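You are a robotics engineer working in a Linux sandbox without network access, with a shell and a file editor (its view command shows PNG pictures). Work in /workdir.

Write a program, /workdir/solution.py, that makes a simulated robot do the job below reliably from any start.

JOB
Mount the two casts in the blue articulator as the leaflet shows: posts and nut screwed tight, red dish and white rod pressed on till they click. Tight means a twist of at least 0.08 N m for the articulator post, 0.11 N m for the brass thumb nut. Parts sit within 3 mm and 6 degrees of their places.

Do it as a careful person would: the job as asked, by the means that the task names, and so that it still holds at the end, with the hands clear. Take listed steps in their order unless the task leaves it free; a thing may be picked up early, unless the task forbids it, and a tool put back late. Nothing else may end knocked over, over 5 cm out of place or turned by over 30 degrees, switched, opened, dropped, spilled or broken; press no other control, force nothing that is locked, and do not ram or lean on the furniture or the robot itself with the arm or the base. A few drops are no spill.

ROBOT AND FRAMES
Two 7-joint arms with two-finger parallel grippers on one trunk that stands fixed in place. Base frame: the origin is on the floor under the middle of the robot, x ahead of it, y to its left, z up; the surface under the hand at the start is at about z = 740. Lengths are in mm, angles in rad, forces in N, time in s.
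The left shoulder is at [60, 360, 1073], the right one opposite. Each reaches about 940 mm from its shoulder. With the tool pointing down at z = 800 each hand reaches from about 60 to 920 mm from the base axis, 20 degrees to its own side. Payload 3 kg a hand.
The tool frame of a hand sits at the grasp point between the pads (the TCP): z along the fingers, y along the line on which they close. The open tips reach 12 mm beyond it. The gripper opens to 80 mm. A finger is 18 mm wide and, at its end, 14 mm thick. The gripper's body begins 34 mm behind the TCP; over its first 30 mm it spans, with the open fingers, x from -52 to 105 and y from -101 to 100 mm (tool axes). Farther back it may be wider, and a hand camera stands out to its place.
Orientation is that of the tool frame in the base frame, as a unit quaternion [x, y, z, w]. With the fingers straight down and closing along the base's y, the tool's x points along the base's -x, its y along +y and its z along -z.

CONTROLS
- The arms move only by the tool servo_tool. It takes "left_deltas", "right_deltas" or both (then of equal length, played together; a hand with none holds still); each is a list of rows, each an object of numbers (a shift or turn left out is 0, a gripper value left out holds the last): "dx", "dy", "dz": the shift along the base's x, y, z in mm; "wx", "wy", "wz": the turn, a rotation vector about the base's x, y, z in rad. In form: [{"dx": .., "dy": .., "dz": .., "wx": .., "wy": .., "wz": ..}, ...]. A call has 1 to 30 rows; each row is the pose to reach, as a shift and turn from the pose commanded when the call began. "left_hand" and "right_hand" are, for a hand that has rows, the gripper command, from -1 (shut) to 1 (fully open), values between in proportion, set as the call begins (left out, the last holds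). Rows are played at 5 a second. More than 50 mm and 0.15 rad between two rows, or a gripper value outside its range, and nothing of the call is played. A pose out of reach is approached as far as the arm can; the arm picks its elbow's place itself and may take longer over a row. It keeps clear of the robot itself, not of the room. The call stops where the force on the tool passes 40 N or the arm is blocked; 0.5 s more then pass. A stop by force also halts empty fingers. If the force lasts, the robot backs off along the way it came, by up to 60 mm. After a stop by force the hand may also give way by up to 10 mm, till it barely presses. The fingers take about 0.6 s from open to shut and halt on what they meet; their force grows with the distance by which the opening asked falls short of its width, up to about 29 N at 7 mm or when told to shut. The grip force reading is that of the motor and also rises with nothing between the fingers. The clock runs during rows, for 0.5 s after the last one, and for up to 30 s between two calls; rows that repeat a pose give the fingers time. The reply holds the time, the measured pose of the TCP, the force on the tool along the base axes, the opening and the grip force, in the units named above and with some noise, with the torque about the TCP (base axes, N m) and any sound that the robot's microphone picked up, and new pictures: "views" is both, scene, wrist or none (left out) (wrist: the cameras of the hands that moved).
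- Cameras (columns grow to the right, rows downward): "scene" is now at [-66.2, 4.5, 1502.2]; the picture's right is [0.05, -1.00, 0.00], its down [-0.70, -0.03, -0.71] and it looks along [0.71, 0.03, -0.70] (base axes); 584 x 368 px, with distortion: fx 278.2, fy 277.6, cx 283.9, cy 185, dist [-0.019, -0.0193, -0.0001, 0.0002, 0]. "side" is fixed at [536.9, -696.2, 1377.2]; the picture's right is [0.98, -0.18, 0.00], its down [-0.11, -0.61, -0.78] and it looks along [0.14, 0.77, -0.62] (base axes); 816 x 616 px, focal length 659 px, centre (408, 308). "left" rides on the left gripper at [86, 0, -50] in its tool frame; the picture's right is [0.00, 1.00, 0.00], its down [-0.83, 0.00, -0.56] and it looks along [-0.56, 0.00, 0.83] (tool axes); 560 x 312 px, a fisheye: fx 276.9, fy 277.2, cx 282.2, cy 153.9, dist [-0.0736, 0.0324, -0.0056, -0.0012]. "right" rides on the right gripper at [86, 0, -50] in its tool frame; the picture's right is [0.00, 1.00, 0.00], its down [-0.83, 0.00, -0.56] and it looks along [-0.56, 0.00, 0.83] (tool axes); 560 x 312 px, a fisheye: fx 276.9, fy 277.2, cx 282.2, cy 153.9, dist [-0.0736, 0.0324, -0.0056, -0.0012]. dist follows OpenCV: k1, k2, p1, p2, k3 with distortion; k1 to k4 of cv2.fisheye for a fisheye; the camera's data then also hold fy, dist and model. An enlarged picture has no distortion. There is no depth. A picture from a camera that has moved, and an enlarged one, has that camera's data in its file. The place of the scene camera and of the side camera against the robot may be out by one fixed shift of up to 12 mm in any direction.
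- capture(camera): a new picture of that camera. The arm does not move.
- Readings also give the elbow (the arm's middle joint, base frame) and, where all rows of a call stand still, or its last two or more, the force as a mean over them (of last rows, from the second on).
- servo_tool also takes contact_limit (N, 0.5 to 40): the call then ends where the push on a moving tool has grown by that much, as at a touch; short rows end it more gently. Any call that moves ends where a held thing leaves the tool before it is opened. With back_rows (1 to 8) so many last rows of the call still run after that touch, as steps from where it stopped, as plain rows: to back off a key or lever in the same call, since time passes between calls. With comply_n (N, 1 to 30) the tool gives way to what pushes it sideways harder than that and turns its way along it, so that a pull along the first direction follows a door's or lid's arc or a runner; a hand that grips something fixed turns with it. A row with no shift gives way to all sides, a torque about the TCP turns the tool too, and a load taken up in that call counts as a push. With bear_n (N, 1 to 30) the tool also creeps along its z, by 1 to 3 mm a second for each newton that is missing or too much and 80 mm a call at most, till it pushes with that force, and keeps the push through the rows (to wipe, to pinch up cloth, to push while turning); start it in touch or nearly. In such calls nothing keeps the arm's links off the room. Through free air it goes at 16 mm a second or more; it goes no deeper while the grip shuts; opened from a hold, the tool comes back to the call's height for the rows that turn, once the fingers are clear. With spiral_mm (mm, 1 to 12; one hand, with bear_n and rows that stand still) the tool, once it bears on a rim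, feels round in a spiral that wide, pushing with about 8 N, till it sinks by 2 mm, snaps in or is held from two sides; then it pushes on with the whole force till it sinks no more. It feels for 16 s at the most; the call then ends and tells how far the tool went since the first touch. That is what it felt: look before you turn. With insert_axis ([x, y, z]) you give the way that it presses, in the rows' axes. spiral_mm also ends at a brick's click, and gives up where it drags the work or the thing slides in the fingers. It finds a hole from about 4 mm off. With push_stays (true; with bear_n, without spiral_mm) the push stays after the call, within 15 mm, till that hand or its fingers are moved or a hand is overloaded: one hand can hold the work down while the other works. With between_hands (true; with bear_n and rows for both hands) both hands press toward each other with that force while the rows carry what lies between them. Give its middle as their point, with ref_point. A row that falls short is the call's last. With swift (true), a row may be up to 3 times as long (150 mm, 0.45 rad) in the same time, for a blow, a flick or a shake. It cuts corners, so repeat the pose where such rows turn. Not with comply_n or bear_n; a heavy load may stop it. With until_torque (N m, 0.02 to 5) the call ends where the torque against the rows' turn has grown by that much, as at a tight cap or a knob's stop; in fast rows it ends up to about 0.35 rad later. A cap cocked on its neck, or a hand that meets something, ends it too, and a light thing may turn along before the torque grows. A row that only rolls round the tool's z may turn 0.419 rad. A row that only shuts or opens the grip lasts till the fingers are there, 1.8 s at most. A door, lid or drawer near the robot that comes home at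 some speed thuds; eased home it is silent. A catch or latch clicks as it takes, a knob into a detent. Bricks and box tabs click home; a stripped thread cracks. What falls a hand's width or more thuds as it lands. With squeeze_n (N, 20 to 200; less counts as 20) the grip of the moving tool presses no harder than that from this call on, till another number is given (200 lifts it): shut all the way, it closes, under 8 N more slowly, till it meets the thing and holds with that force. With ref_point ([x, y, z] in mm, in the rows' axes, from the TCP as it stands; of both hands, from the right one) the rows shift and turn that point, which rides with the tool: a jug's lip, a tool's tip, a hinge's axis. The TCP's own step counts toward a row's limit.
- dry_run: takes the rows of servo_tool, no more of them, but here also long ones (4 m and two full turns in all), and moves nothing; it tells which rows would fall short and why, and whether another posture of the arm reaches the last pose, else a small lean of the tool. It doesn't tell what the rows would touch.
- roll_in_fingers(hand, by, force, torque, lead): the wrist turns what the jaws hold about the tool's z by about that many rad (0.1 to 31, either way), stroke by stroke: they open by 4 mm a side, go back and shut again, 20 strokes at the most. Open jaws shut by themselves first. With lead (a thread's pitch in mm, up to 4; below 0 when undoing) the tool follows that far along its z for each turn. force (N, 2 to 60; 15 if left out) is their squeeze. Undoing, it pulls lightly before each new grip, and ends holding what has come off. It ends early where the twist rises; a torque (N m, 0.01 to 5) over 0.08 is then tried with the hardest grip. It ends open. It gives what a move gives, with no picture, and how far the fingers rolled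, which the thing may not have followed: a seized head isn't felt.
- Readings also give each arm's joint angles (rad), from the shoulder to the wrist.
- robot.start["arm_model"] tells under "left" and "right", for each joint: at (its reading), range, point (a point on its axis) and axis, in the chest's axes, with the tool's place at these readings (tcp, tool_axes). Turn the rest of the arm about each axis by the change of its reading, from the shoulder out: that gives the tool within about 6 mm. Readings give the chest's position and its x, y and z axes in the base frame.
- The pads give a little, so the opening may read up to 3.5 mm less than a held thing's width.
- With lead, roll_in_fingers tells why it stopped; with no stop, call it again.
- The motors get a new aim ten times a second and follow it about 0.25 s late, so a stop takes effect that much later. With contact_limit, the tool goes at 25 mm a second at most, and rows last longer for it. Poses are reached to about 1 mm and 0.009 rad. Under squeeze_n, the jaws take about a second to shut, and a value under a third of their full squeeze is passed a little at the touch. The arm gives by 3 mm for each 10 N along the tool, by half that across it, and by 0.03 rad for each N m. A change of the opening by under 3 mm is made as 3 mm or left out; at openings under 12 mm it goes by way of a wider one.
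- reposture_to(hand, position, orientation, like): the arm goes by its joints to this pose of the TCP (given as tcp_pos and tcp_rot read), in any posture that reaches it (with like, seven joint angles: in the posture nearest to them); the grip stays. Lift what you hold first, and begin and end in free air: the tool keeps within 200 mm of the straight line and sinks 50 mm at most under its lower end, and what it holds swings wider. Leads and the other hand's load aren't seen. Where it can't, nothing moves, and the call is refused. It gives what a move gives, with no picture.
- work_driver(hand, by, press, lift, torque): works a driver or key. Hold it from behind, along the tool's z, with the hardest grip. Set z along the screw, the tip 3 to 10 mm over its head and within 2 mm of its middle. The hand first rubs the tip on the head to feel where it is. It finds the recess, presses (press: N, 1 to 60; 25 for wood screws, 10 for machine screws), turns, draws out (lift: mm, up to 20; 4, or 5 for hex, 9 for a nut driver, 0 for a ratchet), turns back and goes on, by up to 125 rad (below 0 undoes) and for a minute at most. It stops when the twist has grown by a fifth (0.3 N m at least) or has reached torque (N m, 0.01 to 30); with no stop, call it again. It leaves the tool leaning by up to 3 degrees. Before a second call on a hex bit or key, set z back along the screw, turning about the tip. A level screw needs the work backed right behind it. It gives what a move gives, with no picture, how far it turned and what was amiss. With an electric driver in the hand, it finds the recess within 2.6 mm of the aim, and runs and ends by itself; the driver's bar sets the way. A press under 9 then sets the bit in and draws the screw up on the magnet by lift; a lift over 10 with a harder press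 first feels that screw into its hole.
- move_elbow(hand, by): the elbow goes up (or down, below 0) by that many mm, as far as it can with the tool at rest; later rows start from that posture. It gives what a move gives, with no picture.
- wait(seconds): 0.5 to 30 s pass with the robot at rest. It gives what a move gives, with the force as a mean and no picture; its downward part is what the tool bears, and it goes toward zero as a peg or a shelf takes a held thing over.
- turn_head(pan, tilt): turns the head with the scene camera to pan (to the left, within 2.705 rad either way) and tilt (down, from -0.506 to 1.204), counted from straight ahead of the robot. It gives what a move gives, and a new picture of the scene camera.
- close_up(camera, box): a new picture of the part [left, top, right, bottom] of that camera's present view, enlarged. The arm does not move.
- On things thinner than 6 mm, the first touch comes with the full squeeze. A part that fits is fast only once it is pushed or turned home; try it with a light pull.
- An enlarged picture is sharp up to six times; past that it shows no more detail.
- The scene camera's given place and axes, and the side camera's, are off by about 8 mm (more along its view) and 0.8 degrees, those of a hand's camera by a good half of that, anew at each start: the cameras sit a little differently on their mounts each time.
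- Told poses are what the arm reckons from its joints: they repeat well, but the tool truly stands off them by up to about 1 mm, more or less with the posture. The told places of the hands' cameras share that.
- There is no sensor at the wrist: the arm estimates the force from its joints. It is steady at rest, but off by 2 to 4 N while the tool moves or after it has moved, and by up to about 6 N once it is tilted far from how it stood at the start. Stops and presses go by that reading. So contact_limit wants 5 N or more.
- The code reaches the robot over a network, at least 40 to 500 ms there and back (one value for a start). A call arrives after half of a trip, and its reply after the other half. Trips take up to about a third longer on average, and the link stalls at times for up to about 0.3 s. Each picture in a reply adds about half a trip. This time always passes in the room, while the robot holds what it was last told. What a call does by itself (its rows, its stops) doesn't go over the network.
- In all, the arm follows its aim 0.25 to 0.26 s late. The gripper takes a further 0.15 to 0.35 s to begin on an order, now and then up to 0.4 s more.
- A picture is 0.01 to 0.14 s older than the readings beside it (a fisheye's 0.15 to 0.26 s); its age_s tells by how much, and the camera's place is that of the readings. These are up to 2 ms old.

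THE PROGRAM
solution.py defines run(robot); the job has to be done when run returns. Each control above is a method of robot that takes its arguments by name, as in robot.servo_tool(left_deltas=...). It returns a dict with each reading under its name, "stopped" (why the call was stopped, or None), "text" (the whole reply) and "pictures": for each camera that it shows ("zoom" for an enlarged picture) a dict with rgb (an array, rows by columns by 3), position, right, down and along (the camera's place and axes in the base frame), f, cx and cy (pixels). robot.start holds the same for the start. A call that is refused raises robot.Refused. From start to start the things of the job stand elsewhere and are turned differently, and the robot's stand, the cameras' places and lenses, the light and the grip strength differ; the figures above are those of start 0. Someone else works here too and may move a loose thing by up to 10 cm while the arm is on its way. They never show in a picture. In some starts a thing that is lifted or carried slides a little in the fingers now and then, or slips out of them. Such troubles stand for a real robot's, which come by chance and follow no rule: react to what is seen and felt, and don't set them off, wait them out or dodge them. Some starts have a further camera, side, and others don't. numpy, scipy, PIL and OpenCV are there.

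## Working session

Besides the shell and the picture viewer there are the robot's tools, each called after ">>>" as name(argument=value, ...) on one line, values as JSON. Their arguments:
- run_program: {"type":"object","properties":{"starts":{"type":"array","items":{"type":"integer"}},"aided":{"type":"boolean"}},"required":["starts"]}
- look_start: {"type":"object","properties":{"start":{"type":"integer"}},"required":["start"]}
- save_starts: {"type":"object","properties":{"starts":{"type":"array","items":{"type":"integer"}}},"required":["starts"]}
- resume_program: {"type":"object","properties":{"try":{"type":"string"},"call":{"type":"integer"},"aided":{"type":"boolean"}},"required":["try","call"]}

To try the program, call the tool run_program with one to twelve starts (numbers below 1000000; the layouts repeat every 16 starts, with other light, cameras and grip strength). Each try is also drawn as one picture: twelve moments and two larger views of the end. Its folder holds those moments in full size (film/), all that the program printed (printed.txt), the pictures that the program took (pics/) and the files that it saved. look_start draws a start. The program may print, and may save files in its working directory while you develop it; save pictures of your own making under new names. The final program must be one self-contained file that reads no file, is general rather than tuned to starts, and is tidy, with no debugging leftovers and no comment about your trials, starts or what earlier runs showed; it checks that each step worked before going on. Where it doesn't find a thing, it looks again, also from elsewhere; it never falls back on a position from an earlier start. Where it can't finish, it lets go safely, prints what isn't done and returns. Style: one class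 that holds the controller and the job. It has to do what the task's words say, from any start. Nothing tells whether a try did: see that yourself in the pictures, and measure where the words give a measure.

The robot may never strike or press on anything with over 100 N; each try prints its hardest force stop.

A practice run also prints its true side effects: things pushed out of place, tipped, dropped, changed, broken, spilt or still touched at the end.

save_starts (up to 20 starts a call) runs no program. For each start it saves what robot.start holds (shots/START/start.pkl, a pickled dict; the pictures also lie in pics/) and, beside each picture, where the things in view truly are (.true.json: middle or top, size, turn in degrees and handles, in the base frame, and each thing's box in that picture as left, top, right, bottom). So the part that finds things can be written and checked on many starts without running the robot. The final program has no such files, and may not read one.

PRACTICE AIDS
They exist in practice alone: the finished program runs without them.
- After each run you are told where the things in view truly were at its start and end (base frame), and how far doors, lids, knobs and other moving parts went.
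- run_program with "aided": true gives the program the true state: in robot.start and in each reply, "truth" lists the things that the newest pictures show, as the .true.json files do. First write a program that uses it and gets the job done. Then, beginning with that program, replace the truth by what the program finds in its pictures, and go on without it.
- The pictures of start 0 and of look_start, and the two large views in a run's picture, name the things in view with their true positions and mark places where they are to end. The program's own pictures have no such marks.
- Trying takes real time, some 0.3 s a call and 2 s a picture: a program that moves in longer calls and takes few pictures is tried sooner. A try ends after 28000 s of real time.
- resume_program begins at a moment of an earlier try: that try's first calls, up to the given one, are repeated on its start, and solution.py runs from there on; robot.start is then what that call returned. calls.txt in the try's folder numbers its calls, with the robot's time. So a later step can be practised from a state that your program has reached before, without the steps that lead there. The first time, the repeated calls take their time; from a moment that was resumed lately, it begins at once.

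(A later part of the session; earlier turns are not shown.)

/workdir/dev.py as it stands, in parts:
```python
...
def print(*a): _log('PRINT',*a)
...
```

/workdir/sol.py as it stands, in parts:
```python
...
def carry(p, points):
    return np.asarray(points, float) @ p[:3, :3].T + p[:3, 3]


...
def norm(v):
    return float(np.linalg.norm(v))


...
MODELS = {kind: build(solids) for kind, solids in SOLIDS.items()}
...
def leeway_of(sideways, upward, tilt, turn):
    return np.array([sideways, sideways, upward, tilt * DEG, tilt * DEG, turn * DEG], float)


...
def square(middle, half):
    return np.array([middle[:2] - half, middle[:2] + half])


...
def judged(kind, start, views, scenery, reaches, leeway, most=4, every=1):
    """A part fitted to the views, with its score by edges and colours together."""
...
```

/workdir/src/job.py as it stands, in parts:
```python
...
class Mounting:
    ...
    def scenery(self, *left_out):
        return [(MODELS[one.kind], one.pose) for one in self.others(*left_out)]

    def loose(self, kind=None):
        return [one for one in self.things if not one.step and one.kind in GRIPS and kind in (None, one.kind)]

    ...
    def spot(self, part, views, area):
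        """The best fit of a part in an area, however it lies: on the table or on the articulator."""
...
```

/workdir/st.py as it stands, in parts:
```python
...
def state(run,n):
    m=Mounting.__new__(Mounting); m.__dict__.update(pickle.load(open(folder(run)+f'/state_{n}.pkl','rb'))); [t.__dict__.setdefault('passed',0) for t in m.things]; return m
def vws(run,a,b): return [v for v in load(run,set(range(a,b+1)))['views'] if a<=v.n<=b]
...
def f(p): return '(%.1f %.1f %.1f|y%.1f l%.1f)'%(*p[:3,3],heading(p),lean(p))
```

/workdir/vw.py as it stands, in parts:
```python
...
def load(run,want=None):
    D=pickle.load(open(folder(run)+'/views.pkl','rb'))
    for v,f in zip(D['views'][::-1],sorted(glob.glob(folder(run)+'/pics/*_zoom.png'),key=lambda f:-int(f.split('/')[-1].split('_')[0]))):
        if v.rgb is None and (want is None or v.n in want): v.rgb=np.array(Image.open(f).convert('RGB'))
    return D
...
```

```bash
cd /workdir && sed -n 420,820p src/job.py
```

```text
                self.glide(hand, tool)
            self.set_fingers(hand, 0)
        if short >= 3.5 or not -4.5 < self.opening(hand) - plan.width < 3.5:
            part.failed.append(tool)
            self.set_fingers(hand, plan.opening)
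            self.glide(hand, tool @ pose((0, 0, -STAND_OFF)), pace=10)
            raise Setback(f"the fingers didn't get hold of the {part.kind}")
        held = inv(self.tool(hand)) @ pose(tool[:3, 1] * plan.aside) @ part.pose
        self.load = Record(part=part, kind=part.kind, held=held, width=self.opening(hand), hand=hand, origin=part.pose, tried=[])

    def lift(self, hand):
        """Draws the held part off its peg or out of its holder."""
        where = self.load.part.pose
        way = (where[:3, 2] if lean(where) < 8 else UP) * headroom(self.load.kind)
        self.glide(hand, pose(way) @ self.tool(hand), pace=7)

    def weigh_up(self, view=None):
        """Fits the held part to a view; it may have slid or turned between the pads."""
        load, tool, model = self.load, self.tool(self.load.hand), MODELS[self.load.kind]
        view = view or self.shoot(load.hand, carry(self.load_pose(), model.middle), model.radius + 30)
        view.carried = []
        pivot = tool @ pose((0, 0, 2.5))
        down = unit(tool[:3, 1] * tool[2, 1] - UP)

        def rated(start, reaches, leeway):
            where, edges = fit(model, start, [view], (), reaches, leeway, pivot)
            return Record(pose=where, score=edges * (1 + agreement(model, where, [view], ())) / 2)

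        best = rated(self.load_pose(), (2.5, 1.5, 1), np.r_[1, 0.7, 1, DEG, DEG, DEG])
        slides = [(0, 0), (8, 0), (16, 0), (24, 0), (32, 0)] + [(slide, turn) for slide in (0, 8) for turn in (14, -14, 28, -28, 45, -45)]
        for slide, turn in slides:
            if turn == 0 or best.score < 0.26:
                start = pose(slide * down) @ pivot @ pitch(turn) @ inv(pivot) @ self.load_pose()
                slid = rated(start, (9, 6, 4, 2.5, 1.5, 1), np.r_[4, 0.7, 4, 1.5 * DEG, 8 * DEG, 2 * DEG])
                if slid.score > 1.12 * best.score + 0.02:
                    best = slid
        if best.score > 0.1:
            load.held = inv(tool) @ best.pose
        view.carried = [(model, self.load_pose())]

    def release(self, hand, back=STAND_OFF):
        """Opens the fingers a little and backs off along them."""
        self.set_fingers(hand, min(self.opening(hand) + 10, 80))
        self.glide(hand, self.tool(hand) @ pose((0, 0, -back)), pace=9)

    def let_go(self):
        load = self.load
        load.part.pose, self.load = self.load_pose(), None
        self.release(load.hand)

    def set_down(self, rest):
        """Puts the held part down on the table or a board."""
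        hand = self.load.hand
        self.load.tried.append(rest)
        self.travel(hand, raised(rest @ inv(self.load.held), headroom(self.load.kind)))
        self.weigh_up()
        self.glide(hand, raised(rest @ inv(self.load.held), headroom(self.load.kind) - 6), pace=8)
        self.creep(hand, raised(rest @ inv(self.load.held), -2.5), 5.5)
        self.let_go()

    def spots_for(self, part, world, hands, ghosts=()):
        return free_spots(flat_room(self.wood, self.area, self.others(part) + list(ghosts)), self.area, world, part.kind, hands)

    def relay(self, part):
        """Moves a part to a free spot from which it can be taken well to its seat. Says whether it could."""
        one = next(one for one in STEPS if one.kind == part.kind and one.name not in self.mounted)
        later = self.rehearsal(one, part)
        after = surroundings(self.others(part) + [ghost for ghost in later if ghost.step], self.clutter)
        first = plan_relay(part, seats(self.frame.pose)[one.name], self.world(), after, surroundings(later, self.clutter),
                           self.spots_for(part, after, SIDES, later + [part]))
        if first:
            plan = self.reach_for(first, lambda hand, near: plan_carry(part, first.goals, self.world(), after, (hand,), near=near))
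            self.take(plan)
            self.lift(plan.hand)
            self.set_down(plan.goal)
            part.pose = first.rest
        return bool(first)

    def hand_over(self, one, part):
        """Turns a step's toppled part upright by passing it from hand to hand. Returns the taker's plan, or None."""
        def planner(hands, near=None):
            return plan_handover(part, alike(one.kind, self.seat(one)), self.world(), self.world(part), hands, near)

        plan = planner(tuple(SIDES)) if lean(part.pose) > 45 and part.passed < 3 else None
        if plan:
            plan = self.reach_for(plan, lambda hand, near: planner((hand,), near))
            self.take(plan)
            part.passed += 1
            self.lift(plan.hand)
            self.travel(plan.hand, plan.goal @ inv(self.load.held))
            self.travel(plan.then.hand, plan.goal @ plan.then.grasp @ pose((0, 0, -APART)), plan.then.opening, alone=False)
            self.weigh_up()
            part.pose = self.load_pose()
            self.take(plan.then)
            self.release(plan.hand, APART)
            self.park(plan.hand)
            self.view_assembly(plan.then.hand, self.mounted[one.base])
        return plan and plan.then

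    def carry_off(self, part):
        """Takes a part however it can be taken, and puts it on a free spot. Says whether it could."""
        plan = plan_lift(part, self.world())
        if plan:
            plan = self.reach_for(plan, lambda hand, near: plan_lift(part, self.world(), (hand,), near))
            self.take(plan)
            self.lift(plan.hand)
            self.free_hand(back=False)
        return bool(plan)

    def shove(self, part):
        """Pushes a part out of a tight place with the tips of the shut fingers. Says whether it could."""
        table = ndimage.binary_fill_holes(self.wood | footprints(self.others(), self.area, self.wood.shape, 14))
        plan = plan_shove(part, self.world(), self.world(part), ndimage.binary_erosion(table, iterations=8), self.area)
        if plan:
            self.travel(plan.hand, plan.start @ pose((0, 0, -STAND_OFF)), 0)
            self.assembly_views = {side: [] for side in SIDES}
            part.lost = True
            if self.creep(plan.hand, plan.start) < 3:
                self.creep(plan.hand, plan.end, 6)
                self.glide(plan.hand, pose(3 * unit(plan.start[:3, 3] - plan.end[:3, 3])) @ self.tool(plan.hand))
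            self.glide(plan.hand, self.tool(plan.hand) @ pose((0, 0, -STAND_OFF)), pace=9)
        return bool(plan)

    def make_way(self, part):
        """For a part that no hand can bring to its seat: gets it to a better place, or else a neighbour away."""
        if plan_lift(part, self.world()) and (self.relay(part) or self.carry_off(part)):
            return True
        def distance(other):
            return norm(carry(other.pose, MODELS[other.kind].middle) - carry(part.pose, MODELS[part.kind].middle))
        neighbours = sorted((other for other in self.loose() if other is not part and distance(other) < 160), key=distance)
        movable = [other for other in neighbours if plan_lift(other, self.world())]
        return (any(plan_lift(part, self.world(other)) and self.relay(other) for other in movable)
                or self.shove(part) or any(self.relay(other) for other in movable))

    def rehearsal(self, one, part):
        """The other things as they will stand when it is a step's turn."""
        places, things = seats(self.frame.pose), self.others(part)
        for earlier in STEPS[:STEPS.index(one)]:
            if earlier.name not in self.mounted:
                taken = next((other for other in things if other.kind == earlier.kind and not other.step), None)
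                ghost = thing(earlier.kind, places[earlier.name])
                ghost.step = earlier.name
                things = [other for other in things if other is not taken] + [ghost]
        return things

    # ------------------------------------------------------------ the steps

    def draw_frame_near(self):
        """Slides the frame toward the robot by its front peg, till the screws are within reach from above."""
        if self.frame.lost:
            self.find_frame_again()
        assembly = self.mounted.values()
        room = ndimage.binary_erosion(self.wood, iterations=6) & ~footprints(self.others(*assembly), self.area, self.wood.shape, 5)
        distance = plan_pull(self.frame.pose, self.world(*assembly), room, self.area)

        def planner(hands, near=None):
            goal = self.frame.pose @ pose((-distance, 0, 0))
            return plan_carry(self.frame, [goal], self.world(), self.world(*assembly), hands, near=near)

        plan = distance > 15 and planner(tuple(SIDES))
        if plan:
            plan = self.reach_for(plan, lambda hand, near: planner((hand,), near))
            self.take(plan)
            self.load = None
            self.glide(plan.hand, pose(plan.goal[:3, 3] - self.frame.pose[:3, 3]) @ self.tool(plan.hand), pace=5)
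            self.release(plan.hand)
            self.shift(self.frame, plan.goal)
            self.view_assembly(plan.hand, self.frame)
        self.frame_is_near = True

    def plan_step(self, one, part=None, hand=None, near=None):
        plans = [plan_carry(each, alike(one.kind, self.seat(one)), self.world(), self.world(each),
                            (hand,) if hand else tuple(SIDES), near=near) for each in ([part] if part else self.loose(one.kind))]
        return min(filter(None, plans), key=lambda plan: plan.cost, default=None)

    def aim(self, one, plan):
        """Hovers over the seat, and measures both it and the held part. Returns the tool pose that seats it."""
        hand, model, base = plan.hand, MODELS[one.kind], self.mounted[one.base]
        turn = spin(heading(inv(self.seat(one)) @ plan.goal))
        for attempt in range(3):
            goal = self.seat(one) @ turn @ inv(self.load.held)
            if attempt == 0 or self.miss(hand, raised(goal, one.depth + HOVER)) > 25:
                self.travel(hand, raised(goal, one.depth + HOVER + 20))
            self.creep(hand, raised(goal, one.depth + HOVER), 8)
            bottom, top = self.seat(one)[:3, 3] + one.depth * UP, self.tool(hand)[:3, 3]
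            view = self.shoot(hand, (bottom + top) / 2, max(model.radius, norm(top - bottom) / 2, 50) + 25)
            self.weigh_up(view)
            moved = self.follow_frame([view])
            if attempt == 0 and (moved or 0) > 3:
                self.view_assembly(hand, base)
                continue
            views = self.assembly_views[hand] + [view]
            self.follow_frame(views)
            if base is not self.frame:
                self.refit(base, views)
            better = self.seat(one) @ turn @ inv(self.load.held)
            if norm(better[:3, 3] - goal[:3, 3]) < 6 and norm(rotvec(better @ inv(goal))) < 4 * DEG:
                return better
            if not np.isfinite(strain(hand, better) + hazard(self.world(), hand, raised(better, 1), self.load.width + 9)):
                raise Setback(f"the {one.name} has turned too far in the fingers")
        raise Setback(f"couldn't line the {one.name} up with its place")

    def insert(self, one, hand, goal):
        """Lowers the held part into its seat, feeling for it if it stops on the rim. Says whether it has engaged."""
        def height():
            return self.tool(hand)[2, 3] - goal[2, 3]
        hover = raised(goal, one.depth + HOVER / 2)
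        for _ in range(2):
            if self.miss(hand, hover) > 0.4:
                self.glide(hand, hover, pace=8)
        self.assembly_views = {side: [] for side in SIDES}
        first = max(one.proud - 20, 0) - 2
        self.creep(hand, raised(goal, first), 6)
        for _ in range(2):
            if height() > one.proud:
                self.play(hand, [self.tool(hand)] * 3, bear_n=8, spiral_mm=3.5, insert_axis=[0, 0, -1])
                self.creep(hand, raised(self.tool(hand), min(first - height(), -1)), 5.5)
        if 0 < first and height() <= one.proud:
            self.creep(hand, raised(self.tool(hand), -1 - height()), 5.5)
        return height() <= one.proud

    def push(self, hand, depth, force):
        """Presses straight down till it holds firm."""
        start = self.tool(hand)
        self.play(hand, [raised(start, -z) for z in np.linspace(0, depth + force / 3, 21)[1:]], contact_limit=force)
        self.glide(hand, raised(self.tool(hand), 3), pace=2)

    def fetch(self, one):
        """Gets a step's part into a hand that can put it on its seat. Returns that hand's plan."""
        plan = self.plan_step(one)
        if not plan:
            for part in self.loose(one.kind):
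                self.inspect(part)
            plan = self.plan_step(one)
        if not plan:
            for part in self.loose(one.kind):
                plan = plan or self.hand_over(one, part)
            if plan:
                return plan
            moved = any(self.make_way(part) for part in self.loose(one.kind))
            raise Setback("a part had to be moved first" if moved else "found no way to take it")
        if not self.assembly_views[plan.hand]:
            if one.base == "frame":
                self.view_assembly(plan.hand, self.frame)
            else:
                self.check(STEP_NAMED[one.base], plan.hand)
        plan = self.reach_for(plan, lambda hand, near: self.plan_step(one, plan.part, hand, near))
        self.take(plan)
        self.lift(plan.hand)
        return plan

    def place(self, one):
        """Takes a step's part and puts it on its seat."""
        for part in self.loose():
            if part.lost:
                self.search(part)
        for part in self.loose(one.kind):
            if self.sits(one, part.pose):
                return self.mount(one, part, self.nearer_hand(part))
        plan = self.fetch(one)
        self.clicked = False
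        for _ in range(3):
            goal = self.aim(one, plan)
            if self.insert(one, plan.hand, goal) or one.depth < 6:
                break
            self.glide(plan.hand, raised(goal, one.depth + HOVER), pace=6)
            self.view_assembly(plan.hand, self.mounted[one.base])
        else:
            raise Setback(f"the {one.name} didn't go on")
        if one.click and not self.clicked:
            self.push(plan.hand, self.tool(plan.hand)[2, 3] - goal[2, 3], 29)
        if one.click and self.clicked:
            self.fast.add(one.name)
        self.let_go()
        if one.depth > 30:
            plan.part.pose = self.seat(one)
        self.mount(one, plan.part, plan.hand, [self.shoot(plan.hand, carry(plan.part.pose, MODELS[one.kind].middle), 110)])

    def mount(self, one, part, hand, views=()):
        part.step, self.mounted[one.name] = one.name, part
        self.check(one, hand, views)

    def sits(self, one, where):
        """Whether a step's part at this pose is in its place, or engaged there if it is still to be made fast."""
        off, middle = inv(self.seat(one)) @ where, MODELS[one.kind].middle * UP
        highest = one.proud if (one.twist or one.click) and one.name not in self.fast else 2.8
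        askew = wrap(heading(off), PERIOD[one.kind]) if PERIOD[one.kind] else 0
        return norm((carry(off, middle) - middle)[:2]) < 2.9 and -4 < off[2, 3] < highest and lean(off) < 5.5 and abs(askew) < 5

    def check(self, one, hand, views=()):
        """Looks whether a step's part sits in its place, and again if in doubt. Returns how high over it."""
        part = self.mounted[one.name]
        for count in (2, 4):
            views = self.view_assembly(hand, part, views, count)
            if one.base == "bow":
                self.refit(self.mounted["bow"], views)
            found = likeliest(judged(part.kind, start, views, self.scenery(part), (5, 3, 2, 1.5), leeway_of(4, 3, 4, 6))
                              for start in (part.pose, self.seat(one)))
            if found.score > 0.15 and self.sits(one, found.pose):
                off = inv(self.seat(one)) @ found.pose
                part.pose = found.pose @ spin((wrap(heading(off), PERIOD[one.kind]) if PERIOD[one.kind] else 0) - heading(off))
                return off[2, 3]
        part.pose, part.lost = found.pose, found.score < SEEN
        self.unmount(one)
        raise Setback(f"the {one.name} doesn't sit in its place")

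    def screw(self, one):
        """Turns a step's part down from straight above till it is tight."""
        part = self.mounted[one.name]
        hand = plan_screwing(one.kind, self.seat(one), self.world(part))[1]
        if not self.assembly_views[hand]:
            self.check(one, hand)
        height, width = SCREW_GRIP[one.kind]
        seat = self.seat(one)[:3, 3]
        middle = carry(part.pose, MODELS[one.kind].middle)
        tool = upright_tool(hand, np.r_[(seat + middle)[:2] / 2, seat[2] + height + np.clip(part.pose[2, 3] - seat[2], 0, 6)])
        self.travel(hand, raised(tool, STAND_OFF), width + 12)
        self.assembly_views = {side: [] for side in SIDES}
        tight = 0
        if self.creep(hand, tool) < 3:
            if self.miss(hand, tool) > 0.5:
                self.glide(hand, tool)
            for _ in range(7):
                reply = self.note(self.robot.roll_in_fingers(hand=hand, by=25, force=20, torque=one.twist, lead=1))
                tight += "rose to the torque" in reply["text"]
                if tight == 2 or reply["stopped"] and "rose to the torque" not in reply["text"]:
                    break
        self.set_fingers(hand, width + 12)
        self.glide(hand, raised(self.tool(hand), STAND_OFF), pace=9)
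        if self.check(one, hand) > 2.5 or tight < 2:
            raise Setback(f"the {one.name} isn't tight")
        self.fast.add(one.name)

    def press(self, one):
        """Presses a step's part home with the tips of the shut fingers."""
        part = self.mounted[one.name]
        top = carry(part.pose, (0, 0, MODELS[one.kind].high[2])) + 12 * UP
        world = nearby(self.world(part), top, 200)
        _, hand, roll = min((float(strain(hand, upright_tool(hand, top, roll))) + hazard(world, hand, upright_tool(hand, top, roll), 0),
                             hand, roll) for hand in SIDES for roll in range(-120, 121, 30))
        tool = upright_tool(hand, top, roll)
        self.travel(hand, raised(tool, 20), 0)
        self.assembly_views = {side: [] for side in SIDES}
        self.clicked = False
        for force in (26, 32, 35):
            if not self.clicked:
                self.creep(hand, raised(tool, -7))
                self.push(hand, max(part.pose[2, 3] - self.seat(one)[2, 3], 0), force)
                self.glide(hand, raised(tool, 6), pace=4)
        self.glide(hand, raised(tool, STAND_OFF), pace=9)
        if self.check(one, hand) > 1.2 and not self.clicked:
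            raise Setback(f"the {one.name} hasn't clicked")
        self.fast.add(one.name)

    def carry_out(self, one):
        if not self.frame_is_near:
            self.draw_frame_near()
        if one.name not in self.mounted:
            self.place(one)
        if one.twist and one.name not in self.fast:
            self.screw(one)
        if one.click and one.name not in self.fast:
            self.press(one)

    def free_hand(self, back=True):
        """Puts down whatever is held: back where it was, or on a free spot."""
        if self.load:
            load, world = self.load, self.world()
            places = [load.origin] if back and load.origin[2, 3] < TABLE + 15 else []
            self.set_down(plan_rest(load, self.tool(load.hand), world, self.spots_for(load.part, world, [load.hand]), places))

    def attempt(self, name, action):
        """Tries to do something. Says whether it came to its end."""
        try:
            self.free_hand()
            action()
            return True
        except (Setback, self.robot.Refused) as trouble:
            print(f"{name}: {trouble}")
            self.setbacks[name] += 1
            self.assembly_views = {side: [] for side in SIDES}
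            return False

    def persist(self, name, action):
        return any(self.attempt(name, action) for _ in range(ATTEMPTS))

    def run(self):
        if self.persist("survey", self.survey):
            while self.undone() and self.setbacks[self.undone()[0].name] < ATTEMPTS:
                one = self.undone()[0]
                self.attempt(one.name, lambda: self.carry_out(one))
        self.persist("hands", lambda: [self.park(hand) for hand in list(self.at_work)])
        print("Not done: " + ", ".join(one.name for one in self.undone()) if self.undone() else "The casts are mounted.")


def run(robot):
    Mounting(robot).run()
```

```bash
cd /workdir && ls runs | tail -12 && ls runs/021_start32 && cat st.py && cat dev.py && cat lg.sh sm.sh build.py sub.py
```

```text
020_start28
020_start29
020_start30
020_start31
021_start24
021_start25
021_start26
021_start32
021_start35
021_start37
021_start45
021_start46
calls.txt
film
film.png
log.txt
pics
printed.txt
solution.py
state_106.pkl
state_143.pkl
state_168.pkl
state_189.pkl
state_210.pkl
state_232.pkl
state_251.pkl
state_272.pkl
state_298.pkl
state_336.pkl
state_358.pkl
state_47.pkl
views.pkl
from vw import *
def state(run,n):
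    m=Mounting.__new__(Mounting); m.__dict__.update(pickle.load(open(folder(run)+f'/state_{n}.pkl','rb'))); [t.__dict__.setdefault('passed',0) for t in m.things]; return m
def vws(run,a,b): return [v for v in load(run,set(range(a,b+1)))['views'] if a<=v.n<=b]
def d(p): return 'NONE' if not p else f'{p.hand[0]}{p.cost:.0f} w{p.width:.0f} {tilts(p.part.pose@p.grasp):.0f}/{tilts(p.goal@p.grasp):.0f}'+(f' a{p.aside}' if p.aside else '')
def f(p): return '(%.1f %.1f %.1f|y%.1f l%.1f)'%(*p[:3,3],heading(p),lean(p))
# dev tracing
import time as _t, pickle as _p, traceback as _tb, re as _re, builtins as _b, sys as _sys
_L=open('log.txt','w'); _M=[None]; _V=[]
def _log(*a):
    m=_M[0]; _b.print('%6.0f'%(m.state['time'] if m else 0),*a,file=_L,flush=True)
def print(*a): _log('PRINT',*a)
def _f(p):
    return '(%.1f %.1f %.1f|y%.1f l%.1f)'%(*p[:3,3],heading(p),lean(p))
def _tl(p): return '(%.1f %.1f %.1f|y%.0f t%.1f)'%(*p[:3,3],heading(p@DOWN),tilts(p))
class _Robot:
    def __init__(s,r): s._r=r; s.start=r.start; s.Refused=r.Refused; s.n=0
    def __getattr__(s,k):
        f=getattr(s._r,k)
        def g(**a):
            r=f(**a); s.n+=1
            x=[l for l in r['text'].split('\n') if l and not _re.match(r'(time|left_|right_|chest|head |stops so far|picture|zoom|scene|left|right|side)',l)]
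            if (r['stopped'] or x) and k not in('close_up','capture','turn_head'):
                h=a.get('hand') or ('left' if 'left_deltas' in a else 'right')
                _log('   #%d'%s.n,k[:5],{q:v for q,v in a.items() if 'deltas' not in q and q!='hand'},np.round(r[h+'_tcp_pos'],1),'F',np.round(r[h+'_ft_force']),'w',r[h+'_gripper_width'],'|',' / '.join(x)[:260])
            return r
        return g
_NAMES={'post':'post','black plate':'black','dish':'dish','lower cast':'lower','bite record':'bite','upper cast':'upper cast','orange plate':'orange','bow':'bow','nut':'nut','rod':'rod','guide pin':'pin','frame':'frame'}
def _truth(m,kind): return [np.round(t.get('centre',0)).tolist() for t in (lambda x:x['things'] if isinstance(x,dict) else x)(m.state.get('truth') or []) if _NAMES[kind] in t['name']]
_drop=Record(rng=None,p=0,done=set(),armed=None)
_p0=Mounting.play; _a0=Mounting.aim
def _aim(s,one,plan):
    if _drop.p and one.name not in _drop.done:
        _drop.done.add(one.name); u,f,g=_drop.rng.random(3)
        if u<_drop.p: _drop.armed=f if g<0.6 else 0.7+0.3*f
    return _a0(s,one,plan)
def _play(s,hand,poses,**o):
    if _drop.armed is not None and s.load and len(poses)>4:
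        k=max(int(_drop.armed*len(poses)),1); _drop.armed=None; _p0(s,hand,poses[:k]); load,s.load=s.load,None
        _log('DROP',load.kind,_tl(s.tool(hand)))
        _p0(s,hand,(poses[k:]+[poses[-1]]*4)[:4],**{hand+'_hand':min((load.width+8)/40-1,1)}); _p0(s,hand,[s.tool(hand)],**{hand+'_hand':-1}); s.load=load; s.catch_up()
    return _p0(s,hand,poses,**o)
Mounting.aim=_aim; Mounting.play=_play
_j0=judged; _fit0=fit
def judged(kind,start,views,*a,**k):
    r=_j0(kind,start,views,*a,**k); c=_sys._getframe(1).f_code.co_name
    if c=='<genexpr>': c=_sys._getframe(2).f_code.co_name
    if c!='best_fit':
        d=inv(start)@r.pose; _log('     fit',c,kind,len(views),'%.2f/%.2f'%(r.edges,r.score),_f(r.pose),'d',d[:3,3].round(1))
        for v in views: getattr(v,'drawn',{})[kind]=r.pose
    return r
def fit(model,start,views,*a,**k):
    r=_fit0(model,start,views,*a,**k)
    if 0:
        T=_M[0].tool(_M[0].load.hand); d=inv(T)@r[0]@inv(start)@T; _log('     held %.2f'%r[1],d[:3,3].round(1),(rotvec(d)/DEG).round(1)); views[0].drawn[_M[0].load.kind]=r[0]
    return r
def _wrap(name):
    f=getattr(Mounting,name)
    def g(s,*a,**k):
        arg=' '.join(getattr(x,'name',None) or getattr(x,'kind',None) or (x if isinstance(x,str) else '') for x in a)
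        if name=='take': p=a[0]; arg=f'{p.part.kind} {p.hand} cost{getattr(p,"cost",0):.1f} {_tl(p.part.pose@p.grasp)} -> {_tl(getattr(p,"goal",p.part.pose)@p.grasp)} open{p.opening:.0f} aside{p.aside}'
        if name not in('shoot','creep','check','carry_out','weigh_up'): _log('#%d'%s.robot.n,name,arg)
        if name=='carry_out' and not s.load: _save(s)
        h0=s.load.held if name=='weigh_up' else None
        r=f(s,*a,**k)
        if name=='weigh_up': d=s.load.held@inv(h0); _log('     held',d[:3,3].round(1),(rotvec(d)/DEG).round(1)); _V[-1].drawn[s.load.kind]=s.load_pose()
        if name=='shoot': r.n=s.robot.n; r.drawn={}; _V.append(Record(**{**r.__dict__,'rgb':None,'cache':{},'carried':[]}))
        if name=='take': _log('     width',s.load.width)
        if name=='creep': _log('     creep short %.1f'%r,_tl(s.tool(a[0])))
        if name=='insert': _log('     insert',r,(s.tool(a[1])[:3,3]-a[2][:3,3]).round(1))
        if name=='check': _log('     CHECK',a[0].name,_f(inv(s.seat(a[0]))@s.mounted[a[0].name].pose),'nominal',_f(inv(seats(s.frame.pose)[a[0].name])@s.mounted[a[0].name].pose))
        if name=='search': _log('     FOUND',_f(a[0].pose),'mid',carry(a[0].pose,MODELS[a[0].kind].middle).round(),_truth(s,a[0].kind))
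        if name=='take_stock': _log(*[f'{t.kind}{"LOST"*bool(t.lost)}{_f(t.pose)}' for t in s.things])
        return r
    setattr(Mounting,name,g)
for _n in 'inspect shove carry_off hand_over make_way catch_up weigh_up carry_out survey take_stock search take set_down relay draw_frame_near insert place check screw press shoot creep untangle'.split(): _wrap(_n)
def _save(m):
    d={k:v for k,v in m.__dict__.items() if k not in('robot','assembly_views','state','survey','draw_frame_near')}
    _p.dump(d,open('state_%d.pkl'%m.robot.n,'wb'))
def run(robot):
    import os; t=_t.time(); R=_Robot(robot)
    if robot.start['time']>5:
        f,n=open('/workdir/resume.txt').read().split(); m=Mounting.__new__(Mounting); m.__dict__.update(_p.load(open(f'/workdir/runs/{f}/state_{n}.pkl','rb')))
        [t.__dict__.setdefault('passed',0) for t in m.things]; m.robot=R; m.state=dict(robot.start); m.assembly_views={h:[] for h in SIDES}; m.survey=lambda:None; m.note(R.wait(seconds=0.5))
        _b.print(f,n,file=_L)
    else: m=Mounting(R)
    _M[0]=m
    if robot.start.get('truth') is not None: _drop.p=float(open('/workdir/drops.txt').read()); _drop.rng=np.random.default_rng(int(abs(sum(robot.start['left_tcp_pos']))*10)+int(os.getcwd().split('/')[-1][:3]))
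    try: m.run()
    except Exception: _log(_tb.format_exc()); _b.print('CRASH',_tb.format_exc()[-300:])
    _log('real %.0f s, cpu %.0f s'%(_t.time()-t,_t.process_time()))
    _p.dump(dict(views=_V,things=m.things),open('views.pkl','wb'))
    _b.print([l for l in open('log.txt') if 'PRINT' in l][-1][:60])
# lg.sh RUN START [from-pattern] : compact log
f=runs/$(printf %03d $((10#$1)))_start$2/log.txt
sed -n "/${3:-.}/,/${4:-ZZZZ}/p" $f | grep -v 'fit follow_frame' | sed -E 's/the force on the tool changed by as much as was asked.*/touch/; s/stopped in row/row/; s/ \((left|right) hand\)//; s/stopped: the twist at the wrist rose to the torque asked for/TIGHT/; s/; the commanded pose.*//; s/ +/ /g; s/.contact_limit.: /cl/' | cut -c1-210
# sm.sh RUN START.. : only the unusual lines
r=$1; shift
for s in "$@"; do echo "== $s"; ./lg.sh $r $s | awk '/ held /{x=$0; gsub(/[][]/," ",x); split(x,a," "); if (a[3]^2+a[4]^2+a[5]^2>5 || a[6]^2+a[7]^2+a[8]^2>6) print p" |"$0; next} / take /{p=$4" "$5} /PRINT|DROP|FOUND|shove|carry_off|bear_n|relay|thud|limit at|blocked|left the tool|hand_over|Error|insert False|crack|untangle| press /' | sed -E "s/\{'bear_n.*-1\]\}/SPIRAL/; s/the (left|right) tool went since the first touch//; s/\(the readings.*//" | cut -c1-150 | uniq -f2 | head -${N:-30}; done
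import sys,os
names=[n for n in('head','geo','arm','parts','sight','find','plan','job') if os.path.exists(f'/workdir/src/{n}.py')]
s='\n\n\n'.join(open(f'/workdir/src/{n}.py').read().strip('\n') for n in names)+'\n'
open('/workdir/sol.py','w').write(s)
for extra in sys.argv[1:]: s+='\n\n'+open(extra).read()
open('/workdir/solution.py','w').write(s)
def sub(f,a,b):
    f='/workdir/'+(f if '.' in f else f'src/{f}.py'); s=open(f).read(); assert s.count(a)>=1,(f,a); open(f,'w').write(s.replace(a,b,1))
def between(f,a,z,b):
    f='/workdir/'+(f if '.' in f else f'src/{f}.py'); s=open(f).read(); i=s.index(a); j=s.index(z,i) if z else len(s); open(f,'w').write(s[:i]+b+s[j:])
```

```bash
cd /workdir && for s in 24 25 26 32 35 37 45 46; do echo "== $s"; grep -E "CHECK" runs/021_start$s/log.txt | awk '{k=$3" "$4; last[k]=$0} END{for(k in last) print last[k]}' | sed -E 's/^ *[0-9]+ +CHECK //' | grep -E "pin|bow|orange|upper|bite|lower" | sed -E 's/\(.*nominal/ /' | sort | tr '\n' ';' ; echo; done; tail -5 runs/021_start32/printed.txt; tail -3 runs/021_start32/calls.txt
```

```text
== 24
bite record   (0.5 0.5 0.2|y1.5 l0.2);bow   (0.6 1.6 0.2|y-0.7 l0.3);bow   (0.9 1.1 0.3|y0.8 l0.7);bow   (1.2 1.2 0.3|y0.4 l0.3);guide pin   (0.9 2.0 0.5|y-0.6 l0.5);lower cast   (1.1 -0.1 0.1|y0.4 l0.5);orange plate   (0.9 0.7 -0.1|y0.3 l0.5);upper cast   (0.3 0.3 0.6|y1.2 l0.2);
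== 25
bite record   (0.2 -0.1 0.4|y0.2 l0.6);bow   (0.2 -0.5 0.4|y0.8 l0.2);bow   (0.4 -0.1 0.1|y-0.5 l0.5);guide pin   (-0.4 -1.8 0.7|y0.8 l0.1);lower cast   (0.9 -0.2 -0.3|y0.3 l0.2);orange plate   (-0.3 -0.3 -0.2|y-0.5 l0.2);upper cast   (0.1 -1.2 0.6|y-0.1 l0.1);
== 26
bite record   (0.1 -0.6 0.3|y0.1 l0.4);bow   (0.3 -0.2 0.3|y0.0 l0.3);bow   (0.7 0.6 0.2|y-1.3 l0.5);guide pin   (1.4 2.9 0.5|y-0.9 l0.7);lower cast   (0.7 -0.3 -0.0|y0.0 l0.3);orange plate   (-0.0 0.2 -0.2|y-0.4 l0.4);upper cast   (0.3 -0.4 0.5|y-0.1 l0.2);
== 32
bite record   (0.4 -0.2 -0.0|y-0.9 l0.4);bow   (0.3 0.7 -0.1|y-1.5 l0.6);bow   (0.5 1.0 0.2|y-0.6 l0.3);guide pin   (0.4 1.8 0.4|y-1.5 l0.6);lower cast   (0.7 -0.6 -0.0|y-0.1 l0.3);orange plate   (0.3 1.3 -0.1|y-0.6 l0.2);upper cast   (0.2 0.5 0.1|y-0.6 l0.3);
== 35
bite record   (0.2 -0.1 0.4|y0.4 l0.6);bow   (0.2 -0.1 0.1|y-0.2 l0.5);bow   (0.2 0.8 0.1|y-0.8 l0.5);bow   (0.4 -0.0 0.0|y-0.4 l0.6);bow   (0.6 0.0 0.2|y-0.2 l0.5);bow   (0.9 1.4 0.1|y-0.8 l1.1);guide pin   (1.5 1.7 0.6|y-0.4 l0.0);lower cast   (1.1 -0.5 -0.5|y-0.0 l0.4);orange plate   (0.0 -0.3 -0.3|y-0.1 l0.3);upper cast   (-0.2 -0.8 -0.1|y0.0 l0.1);
== 37
bite record   (1.0 -0.4 -0.1|y1.3 l0.3);bow   (-0.2 0.3 0.3|y-1.0 l0.7);bow   (1.0 0.4 0.1|y-0.4 l0.4);bow   (1.1 -0.8 0.1|y-0.9 l0.7);guide pin   (2.1 0.5 0.5|y-0.7 l0.5);lower cast   (0.4 -1.0 -0.1|y-0.1 l0.4);orange plate   (-0.0 -0.1 0.1|y-0.9 l0.3);upper cast   (0.5 0.3 0.2|y-0.4 l0.4);
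== 45
bite record   (0.1 -0.2 0.4|y-0.1 l0.6);bow   (-0.5 1.8 -0.3|y-0.7 l0.9);bow   (-0.8 2.0 0.0|y-0.5 l0.7);bow   (0.3 1.1 -0.6|y0.1 l0.5);guide pin   (1.3 2.7 -0.9|y-0.9 l0.7);lower cast   (0.9 0.1 -0.1|y0.1 l0.5);orange plate   (-0.1 0.2 -0.4|y0.3 l0.3);upper cast   (0.1 -0.5 0.0|y0.1 l0.1);
== 46
bite record   (0.3 -0.0 0.4|y-0.4 l0.6);bow   (-0.1 1.7 -0.4|y-1.5 l0.3);bow   (-1.3 0.4 0.1|y-0.1 l0.5);bow   (0.3 1.3 -0.1|y-1.4 l0.4);bow   (0.4 1.3 -0.0|y-1.1 l0.3);bow   (1.3 0.5 -0.1|y0.1 l0.2);guide pin   (0.4 -0.4 0.9|y1.5 l0.6);lower cast   (0.6 -0.5 -0.1|y0.2 l0.5);orange plate   (0.8 0.6 -0.6|y-0.0 l0.3);upper cast   (0.3 -0.9 0.6|y-0.5 l0.2);
  1216 PRINT The casts are mounted.

383 1211.9 s servo_tool
384 1212.1 s close_up
385 1216.5 s servo_tool
```

View /workdir/runs/021_start32/film.png

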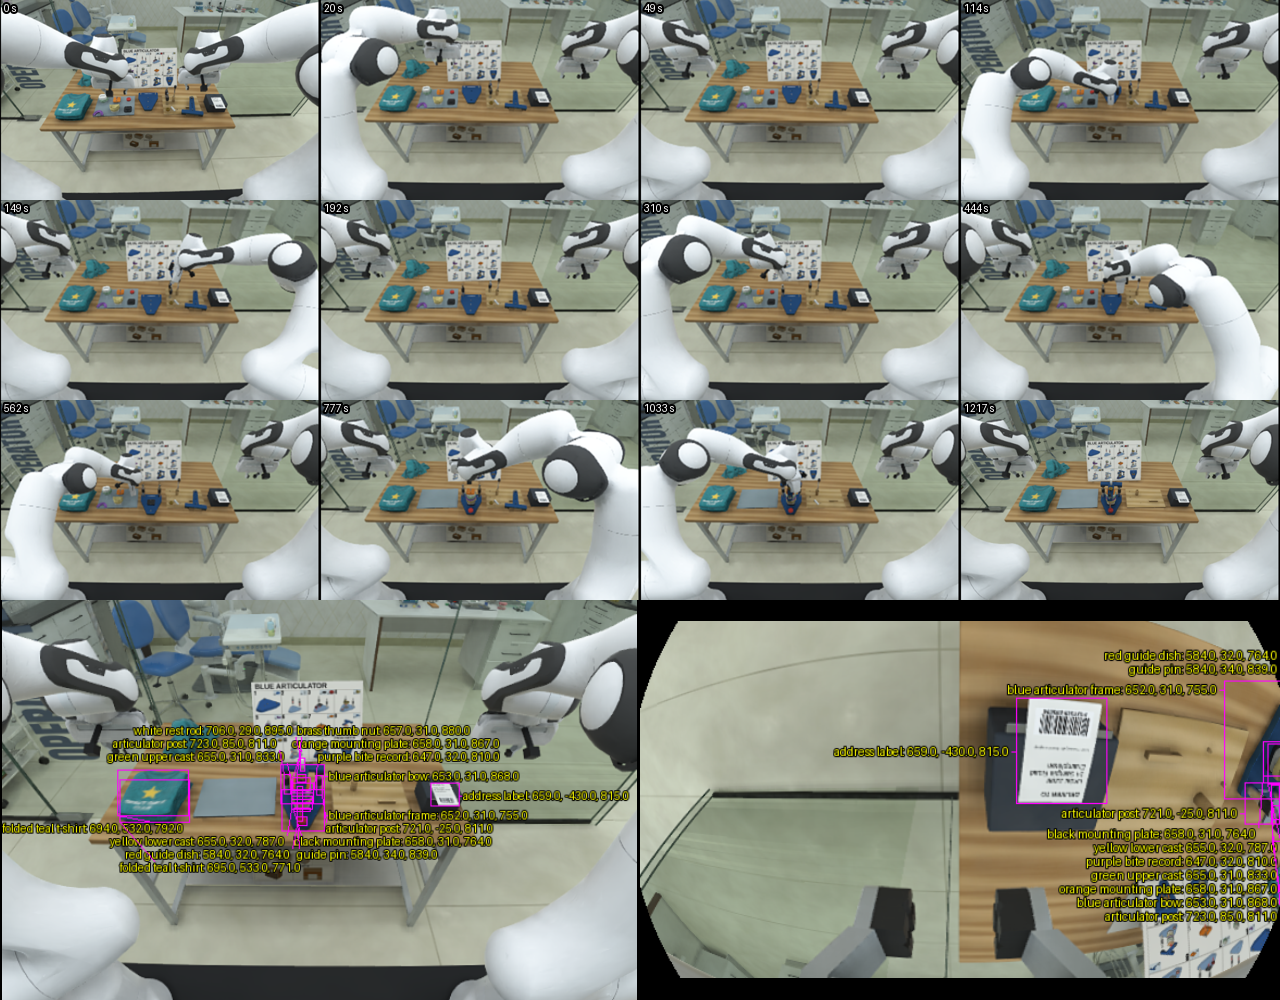

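```bash
cd /workdir && cat vw.py t35.py && ./lg.sh 21 46 "place guide pin" | grep -vE "creep|fit check|fit refit" | head -70
```

```text
# python vw.py RUN n1 n2 ... | a-b   : montage of a run's views (call numbers) with the fits drawn
from data import *
from PIL import ImageDraw
import re
def folder(run): return glob.glob(f'/workdir/runs/{run}*')[0] if ':' not in run else '/workdir/runs/%03d_start%d'%tuple(map(int,run.split(':')))
def load(run,want=None):
    D=pickle.load(open(folder(run)+'/views.pkl','rb'))
    for v,f in zip(D['views'][::-1],sorted(glob.glob(folder(run)+'/pics/*_zoom.png'),key=lambda f:-int(f.split('/')[-1].split('_')[0]))):
        if v.rgb is None and (want is None or v.n in want): v.rgb=np.array(Image.open(f).convert('RGB'))
    return D
if __name__=='__main__':
    want=set(); plain='-p' in sys.argv; 
    for a in sys.argv[2:]:
        if a=='-p': continue
        x=list(map(int,a.split('-'))); want|=set(range(x[0],x[-1]+1))
    ims=[]; D=load(sys.argv[1],want)
    for v in D['views']:
        if v.n in want:
            im=draw(v,[] if plain else getattr(v,'drawn',{}).items()); ImageDraw.Draw(im).text((4,4),str(v.n),fill=(255,255,0)); ims.append(im)
    n=len(ims); cols=n if n<=3 else 2 if n==4 else 3 if n<=9 else 4
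    mont('/workdir/m.png',ims,cols,min(1,1300/560/cols)); print(n)
from st import *
def stats(run,ns,P):
    out=[]
    for v in vws(run,min(ns),max(ns)):
        if v.n not in ns: continue
        p=P if P is not None else v.drawn.get('guide pin')
        if p is None: continue
        z=np.arange(50,105,2.); eye=carry(inv(p),eye_pose(v)[:3,3]); side=unit(np.cross(eye,UP))
        pts=np.concatenate([np.c_[np.zeros((len(z),2)),z]+side*o for o in (-2.5,-1,1,2.5)])
        px=project(v,carry(p,pts))[0]; px=px[in_picture(v,px)]
        if len(px)<20: continue
        c=sample(v,px[:,None])[:,0]; L=np.log(c+12); a,b=L[:,0]-L[:,1],L[:,2]-L[:,1]
        print(run,v.n,'a %.2f±%.2f b %.2f±%.2f v %d..%d'%(a.mean(),a.std(),b.mean(),b.std(),*np.percentile(c.max(1),[10,90])))
D=load('21:46',set()); P=[v.drawn['guide pin'] for v in D['views'] if v.n==559][0]
stats('21:46',[415,417,549,556,559],P)
for run in ('21:32','21:24','21:26','21:45','20:23','20:18'):
    m=state(run,47); stats(run,[35,37,39,41,43],m.loose('guide pin')[0].pose)
 1345 #402 place guide pin
 1358 fit measure guide pin 2 0.56/0.50 (729.1 -153.6 746.8|y5.5 l0.4) d [ 0.4 -1.7 -0.2]
 1358 fit measure guide pin 1 0.49/0.46 (728.9 -153.4 746.8|y5.5 l0.4) d [-0.2 0.1 -0.1]
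 1358 #407 take guide pin right cost1.1 (728.5 -153.0 878.0|y95 t0.4) -> (563.6 34.8 898.6|y88 t0.0) open32 aside0
 1367 width 15.8
 1370 #412 servo {} [ 591.7 -109.8 933. ] F [-1. -1. -2.] w 0.0 | row 8: the held thing left the tool
 1373 #412 catch_up 
 1375 PRINT guide pin: the guide pin slipped out of the fingers
 1375 #413 place guide pin
 1375 #413 search guide pin
 1397 FOUND (568.2 105.4 804.3|y170.5 l85.9) mid [638. 94. 809.] []
 1397 #420 inspect guide pin
 1432 fit measure guide pin 3 0.07/0.05 (568.1 108.9 808.4|y167.9 l88.9) d [ 4.2 -3.5 -0.3]
 1432 fit measure guide pin 1 0.00/0.00 (709.2 -44.3 772.8|y77.6 l76.0) d [0. 0. 0.]
 1432 PRINT guide pin: the guide pin isn't where it was
 1432 #429 place guide pin
 1432 #429 search guide pin
 1458 FOUND (713.0 -80.9 747.2|y-61.7 l4.9) mid [710. -76. 817.] []
 1478 fit likeliest bow 2 0.57/0.44 (637.0 31.9 850.1|y-1.9 l0.3) d [ 0.2 -0.2 0.3]
 1478 fit likeliest bow 2 0.57/0.44 (637.0 31.9 850.1|y-1.9 l0.3) d [-0.3 0.7 -0. ]
 1478 CHECK bow (-0.3 0.7 -0.0|y-1.2 l0.3) nominal (0.4 1.3 -0.0|y-1.1 l0.3)
 1485 #443 search guide pin
 1550 FOUND (545.1 -286.3 778.9|y-78.8 l103.1) mid [ 532. -219. 763.] []
 1550 PRINT guide pin: the guide pin has been moved
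 1550 #473 place guide pin
 1566 fit likeliest bow 2 0.64/0.51 (637.3 32.1 850.1|y-2.1 l0.5) d [-0. 0.1 -0. ]
 1566 fit likeliest bow 2 0.64/0.51 (637.3 32.1 850.1|y-2.1 l0.5) d [-0.4 0.8 -0.1]
 1566 CHECK bow (-0.4 0.8 -0.1|y-1.6 l0.5) nominal (0.4 1.3 -0.1|y-1.5 l0.5)
 1574 #480 search guide pin
 1587 FOUND (740.6 101.6 765.0|y74.0 l73.2) mid [722. 37. 785.] []
 1587 PRINT guide pin: the guide pin has been moved
 1587 #486 place guide pin
 1604 fit likeliest bow 2 0.64/0.55 (637.3 31.8 850.3|y-2.0 l0.4) d [-0. -0. 0.]
 1604 fit likeliest bow 2 0.64/0.55 (637.3 31.8 850.3|y-2.0 l0.4) d [-0.4 0.7 -0.1]
 1604 CHECK bow (-0.4 0.7 -0.1|y-1.5 l0.4) nominal (0.3 1.3 -0.1|y-1.4 l0.4)
 1627 fit measure guide pin 2 0.13/0.10 (742.5 103.2 761.8|y73.3 l70.9) d [-2.5 -1.4 -2.9]
 1627 fit measure guide pin 1 0.12/0.07 (585.3 -72.3 759.6|y21.5 l70.8) d [-0. 0.3 -0.4]
 1627 PRINT guide pin: the guide pin isn't where it was
 1627 #497 place guide pin
 1627 #497 search guide pin
 1709 FOUND (462.0 123.0 772.0|y79.8 l94.7) mid [450. 54. 766.] []
 1736 fit likeliest bow 2 0.52/0.43 (636.3 29.4 850.7|y-0.8 l0.5) d [-1.7 -0.9 0.1]
 1736 fit likeliest bow 2 0.52/0.43 (636.3 29.4 850.7|y-0.8 l0.5) d [-2.1 -0.2 0.1]
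 1736 CHECK bow (-2.1 -0.2 0.1|y-0.2 l0.5) nominal (-1.3 0.4 0.1|y-0.1 l0.5)
 1739 #537 search guide pin
 1764 FOUND (621.5 -127.0 765.9|y-105.2 l72.0) mid [639. -62. 788.] []
 1764 PRINT guide pin: the guide pin has been moved
 1764 #545 place guide pin
 1764 #545 inspect guide pin
 1811 fit measure guide pin 3 0.16/0.03 (624.6 -127.6 768.8|y-104.1 l69.2) d [2.6 3.2 1.1]
 1811 fit measure guide pin 1 0.65/0.56 (631.7 -133.0 749.9|y67.1 l82.5) d [ 0.4 -0.3 0.5]
 1811 #554 hand_over guide pin guide pin
 1852 fit measure guide pin 2 0.60/0.45 (630.8 -133.3 749.9|y-113.3 l82.8) d [-1. -0.4 -0.2]
 1852 fit measure guide pin 1 0.60/0.43 (630.9 -133.1 749.8|y-113.3 l82.9) d [-0.1 0. 0.2]
 1852 #559 take guide pin right cost18.9 (655.9 -73.8 767.6|y64 t16.6) -> (562.3 135.6 938.6|y90 t0.0) open24 aside0
 1888 width 6.8
 1904 held [0.1 0.1 0.8] [-0. 0.5 -0.1]
 1904 #567 take guide pin left cost0.6 (562.6 199.4 927.9|y-0 t90.7) -> (562.3 30.4 898.9|y-76 t0.0) open30 aside0
 1913 width 15.8
 1949 held [-1.5 -0.3 -1. ] [-0. -0.1 0. ]
 1949 #582 insert guide pin left 
 1957 #586 servo {cl5.5} [562.9 29.4 898.2] F [-0. 2. 1.] w 15.8 | row 25: touch
 1963 insert True [-0.2 0. 0.8]
 1972 fit likeliest guide pin 2 0.51/0.41 (563.5 29.1 768.5|y2.6 l0.7) d [0.1 1.5 0.6]
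 1972 fit likeliest guide pin 2 0.52/0.41 (563.5 29.1 768.5|y2.7 l0.6) d [-0.1 1.1 0.9]
 1972 CHECK guide pin (-0.1 1.1 0.9|y0.0 l0.6) nominal (0.4 -0.4 0.9|y1.5 l0.6)
 1979 PRINT The casts are mounted.
 1979 real 2315 s, cpu 310 s
```

```bash
cd /workdir && cat > t36.py <<'E'
from st import *
import time
run='21:46'
D=load(run,set()); P=[v.drawn['guide pin'] for v in D['views'] if v.n==559][0]
print([v.n for v in D['views'] if v.n>412], f(P))
m=state(run,413); part=m.loose('guide pin')[0]
mid=carry(P,MODELS['guide pin'].middle)
for a,b,c in ((414,420,(591.7,-109.8)),(430,436,(709,-44)),(444,450,(710,-76)),(481,486,(532,-219)),(498,503,(600,-72)),(538,545,(450,54))):
    V=vws(run,a,b); t=time.time()
    r=m.spot(part,V,square(np.array(c),210))
    tr=judged('guide pin',P,V,m.scenery(part),(3,2,1.5),leeway_of(2,2,2,2))
    print([v.n for v in V],'%.2f'%r.score,f(r.pose),'err %.0f'%norm(carry(r.pose,MODELS['guide pin'].middle)-mid),'true %.2f/%.2f'%(tr.edges,tr.score),'%.0fs'%(time.time()-t))
E
python build.py && python t36.py; python vw.py 21:46 414-420 430-436 -p
```

```text
[415, 417, 420, 424, 426, 428, 429, 431, 433, 435, 438, 440, 442, 443, 445, 447, 449, 452, 454, 456, 458, 461, 463, 465, 467, 469, 471, 473, 475, 477, 479, 480, 482, 484, 486, 488, 490, 492, 493, 497, 501, 503, 505, 508, 510, 512, 514, 517, 519, 521, 523, 525, 527, 529, 532, 534, 536, 537, 539, 542, 545, 549, 551, 553, 554, 556, 557, 559, 567, 577, 579, 582, 589, 591] (630.9 -133.1 749.8|y-113.3 l82.9)
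[415, 417, 420] 0.48 (568.2 105.4 804.3|y-49.3 l85.9) err 173 true 0.55/0.44 5s
[431, 433, 435] 0.38 (702.4 -159.0 750.1|y7.2 l11.8) err 127 true 0.39/0.30 5s
[445, 447, 449] 0.24 (556.4 -287.6 786.5|y106.1 l103.5) err 193 true 0.58/0.47 6s
[482, 484, 486] 0.25 (630.6 -556.6 779.2|y45.6 l102.1) err 419 true 0.62/0.49 4s
[501, 503] 0.29 (344.8 -12.7 744.6|y40.4 l77.4) err 255 true 0.58/0.44 5s
[539, 542, 545] 0.26 (619.4 -126.0 768.1|y104.6 l71.7) err 40 true 0.32/0.11 5s
6
```

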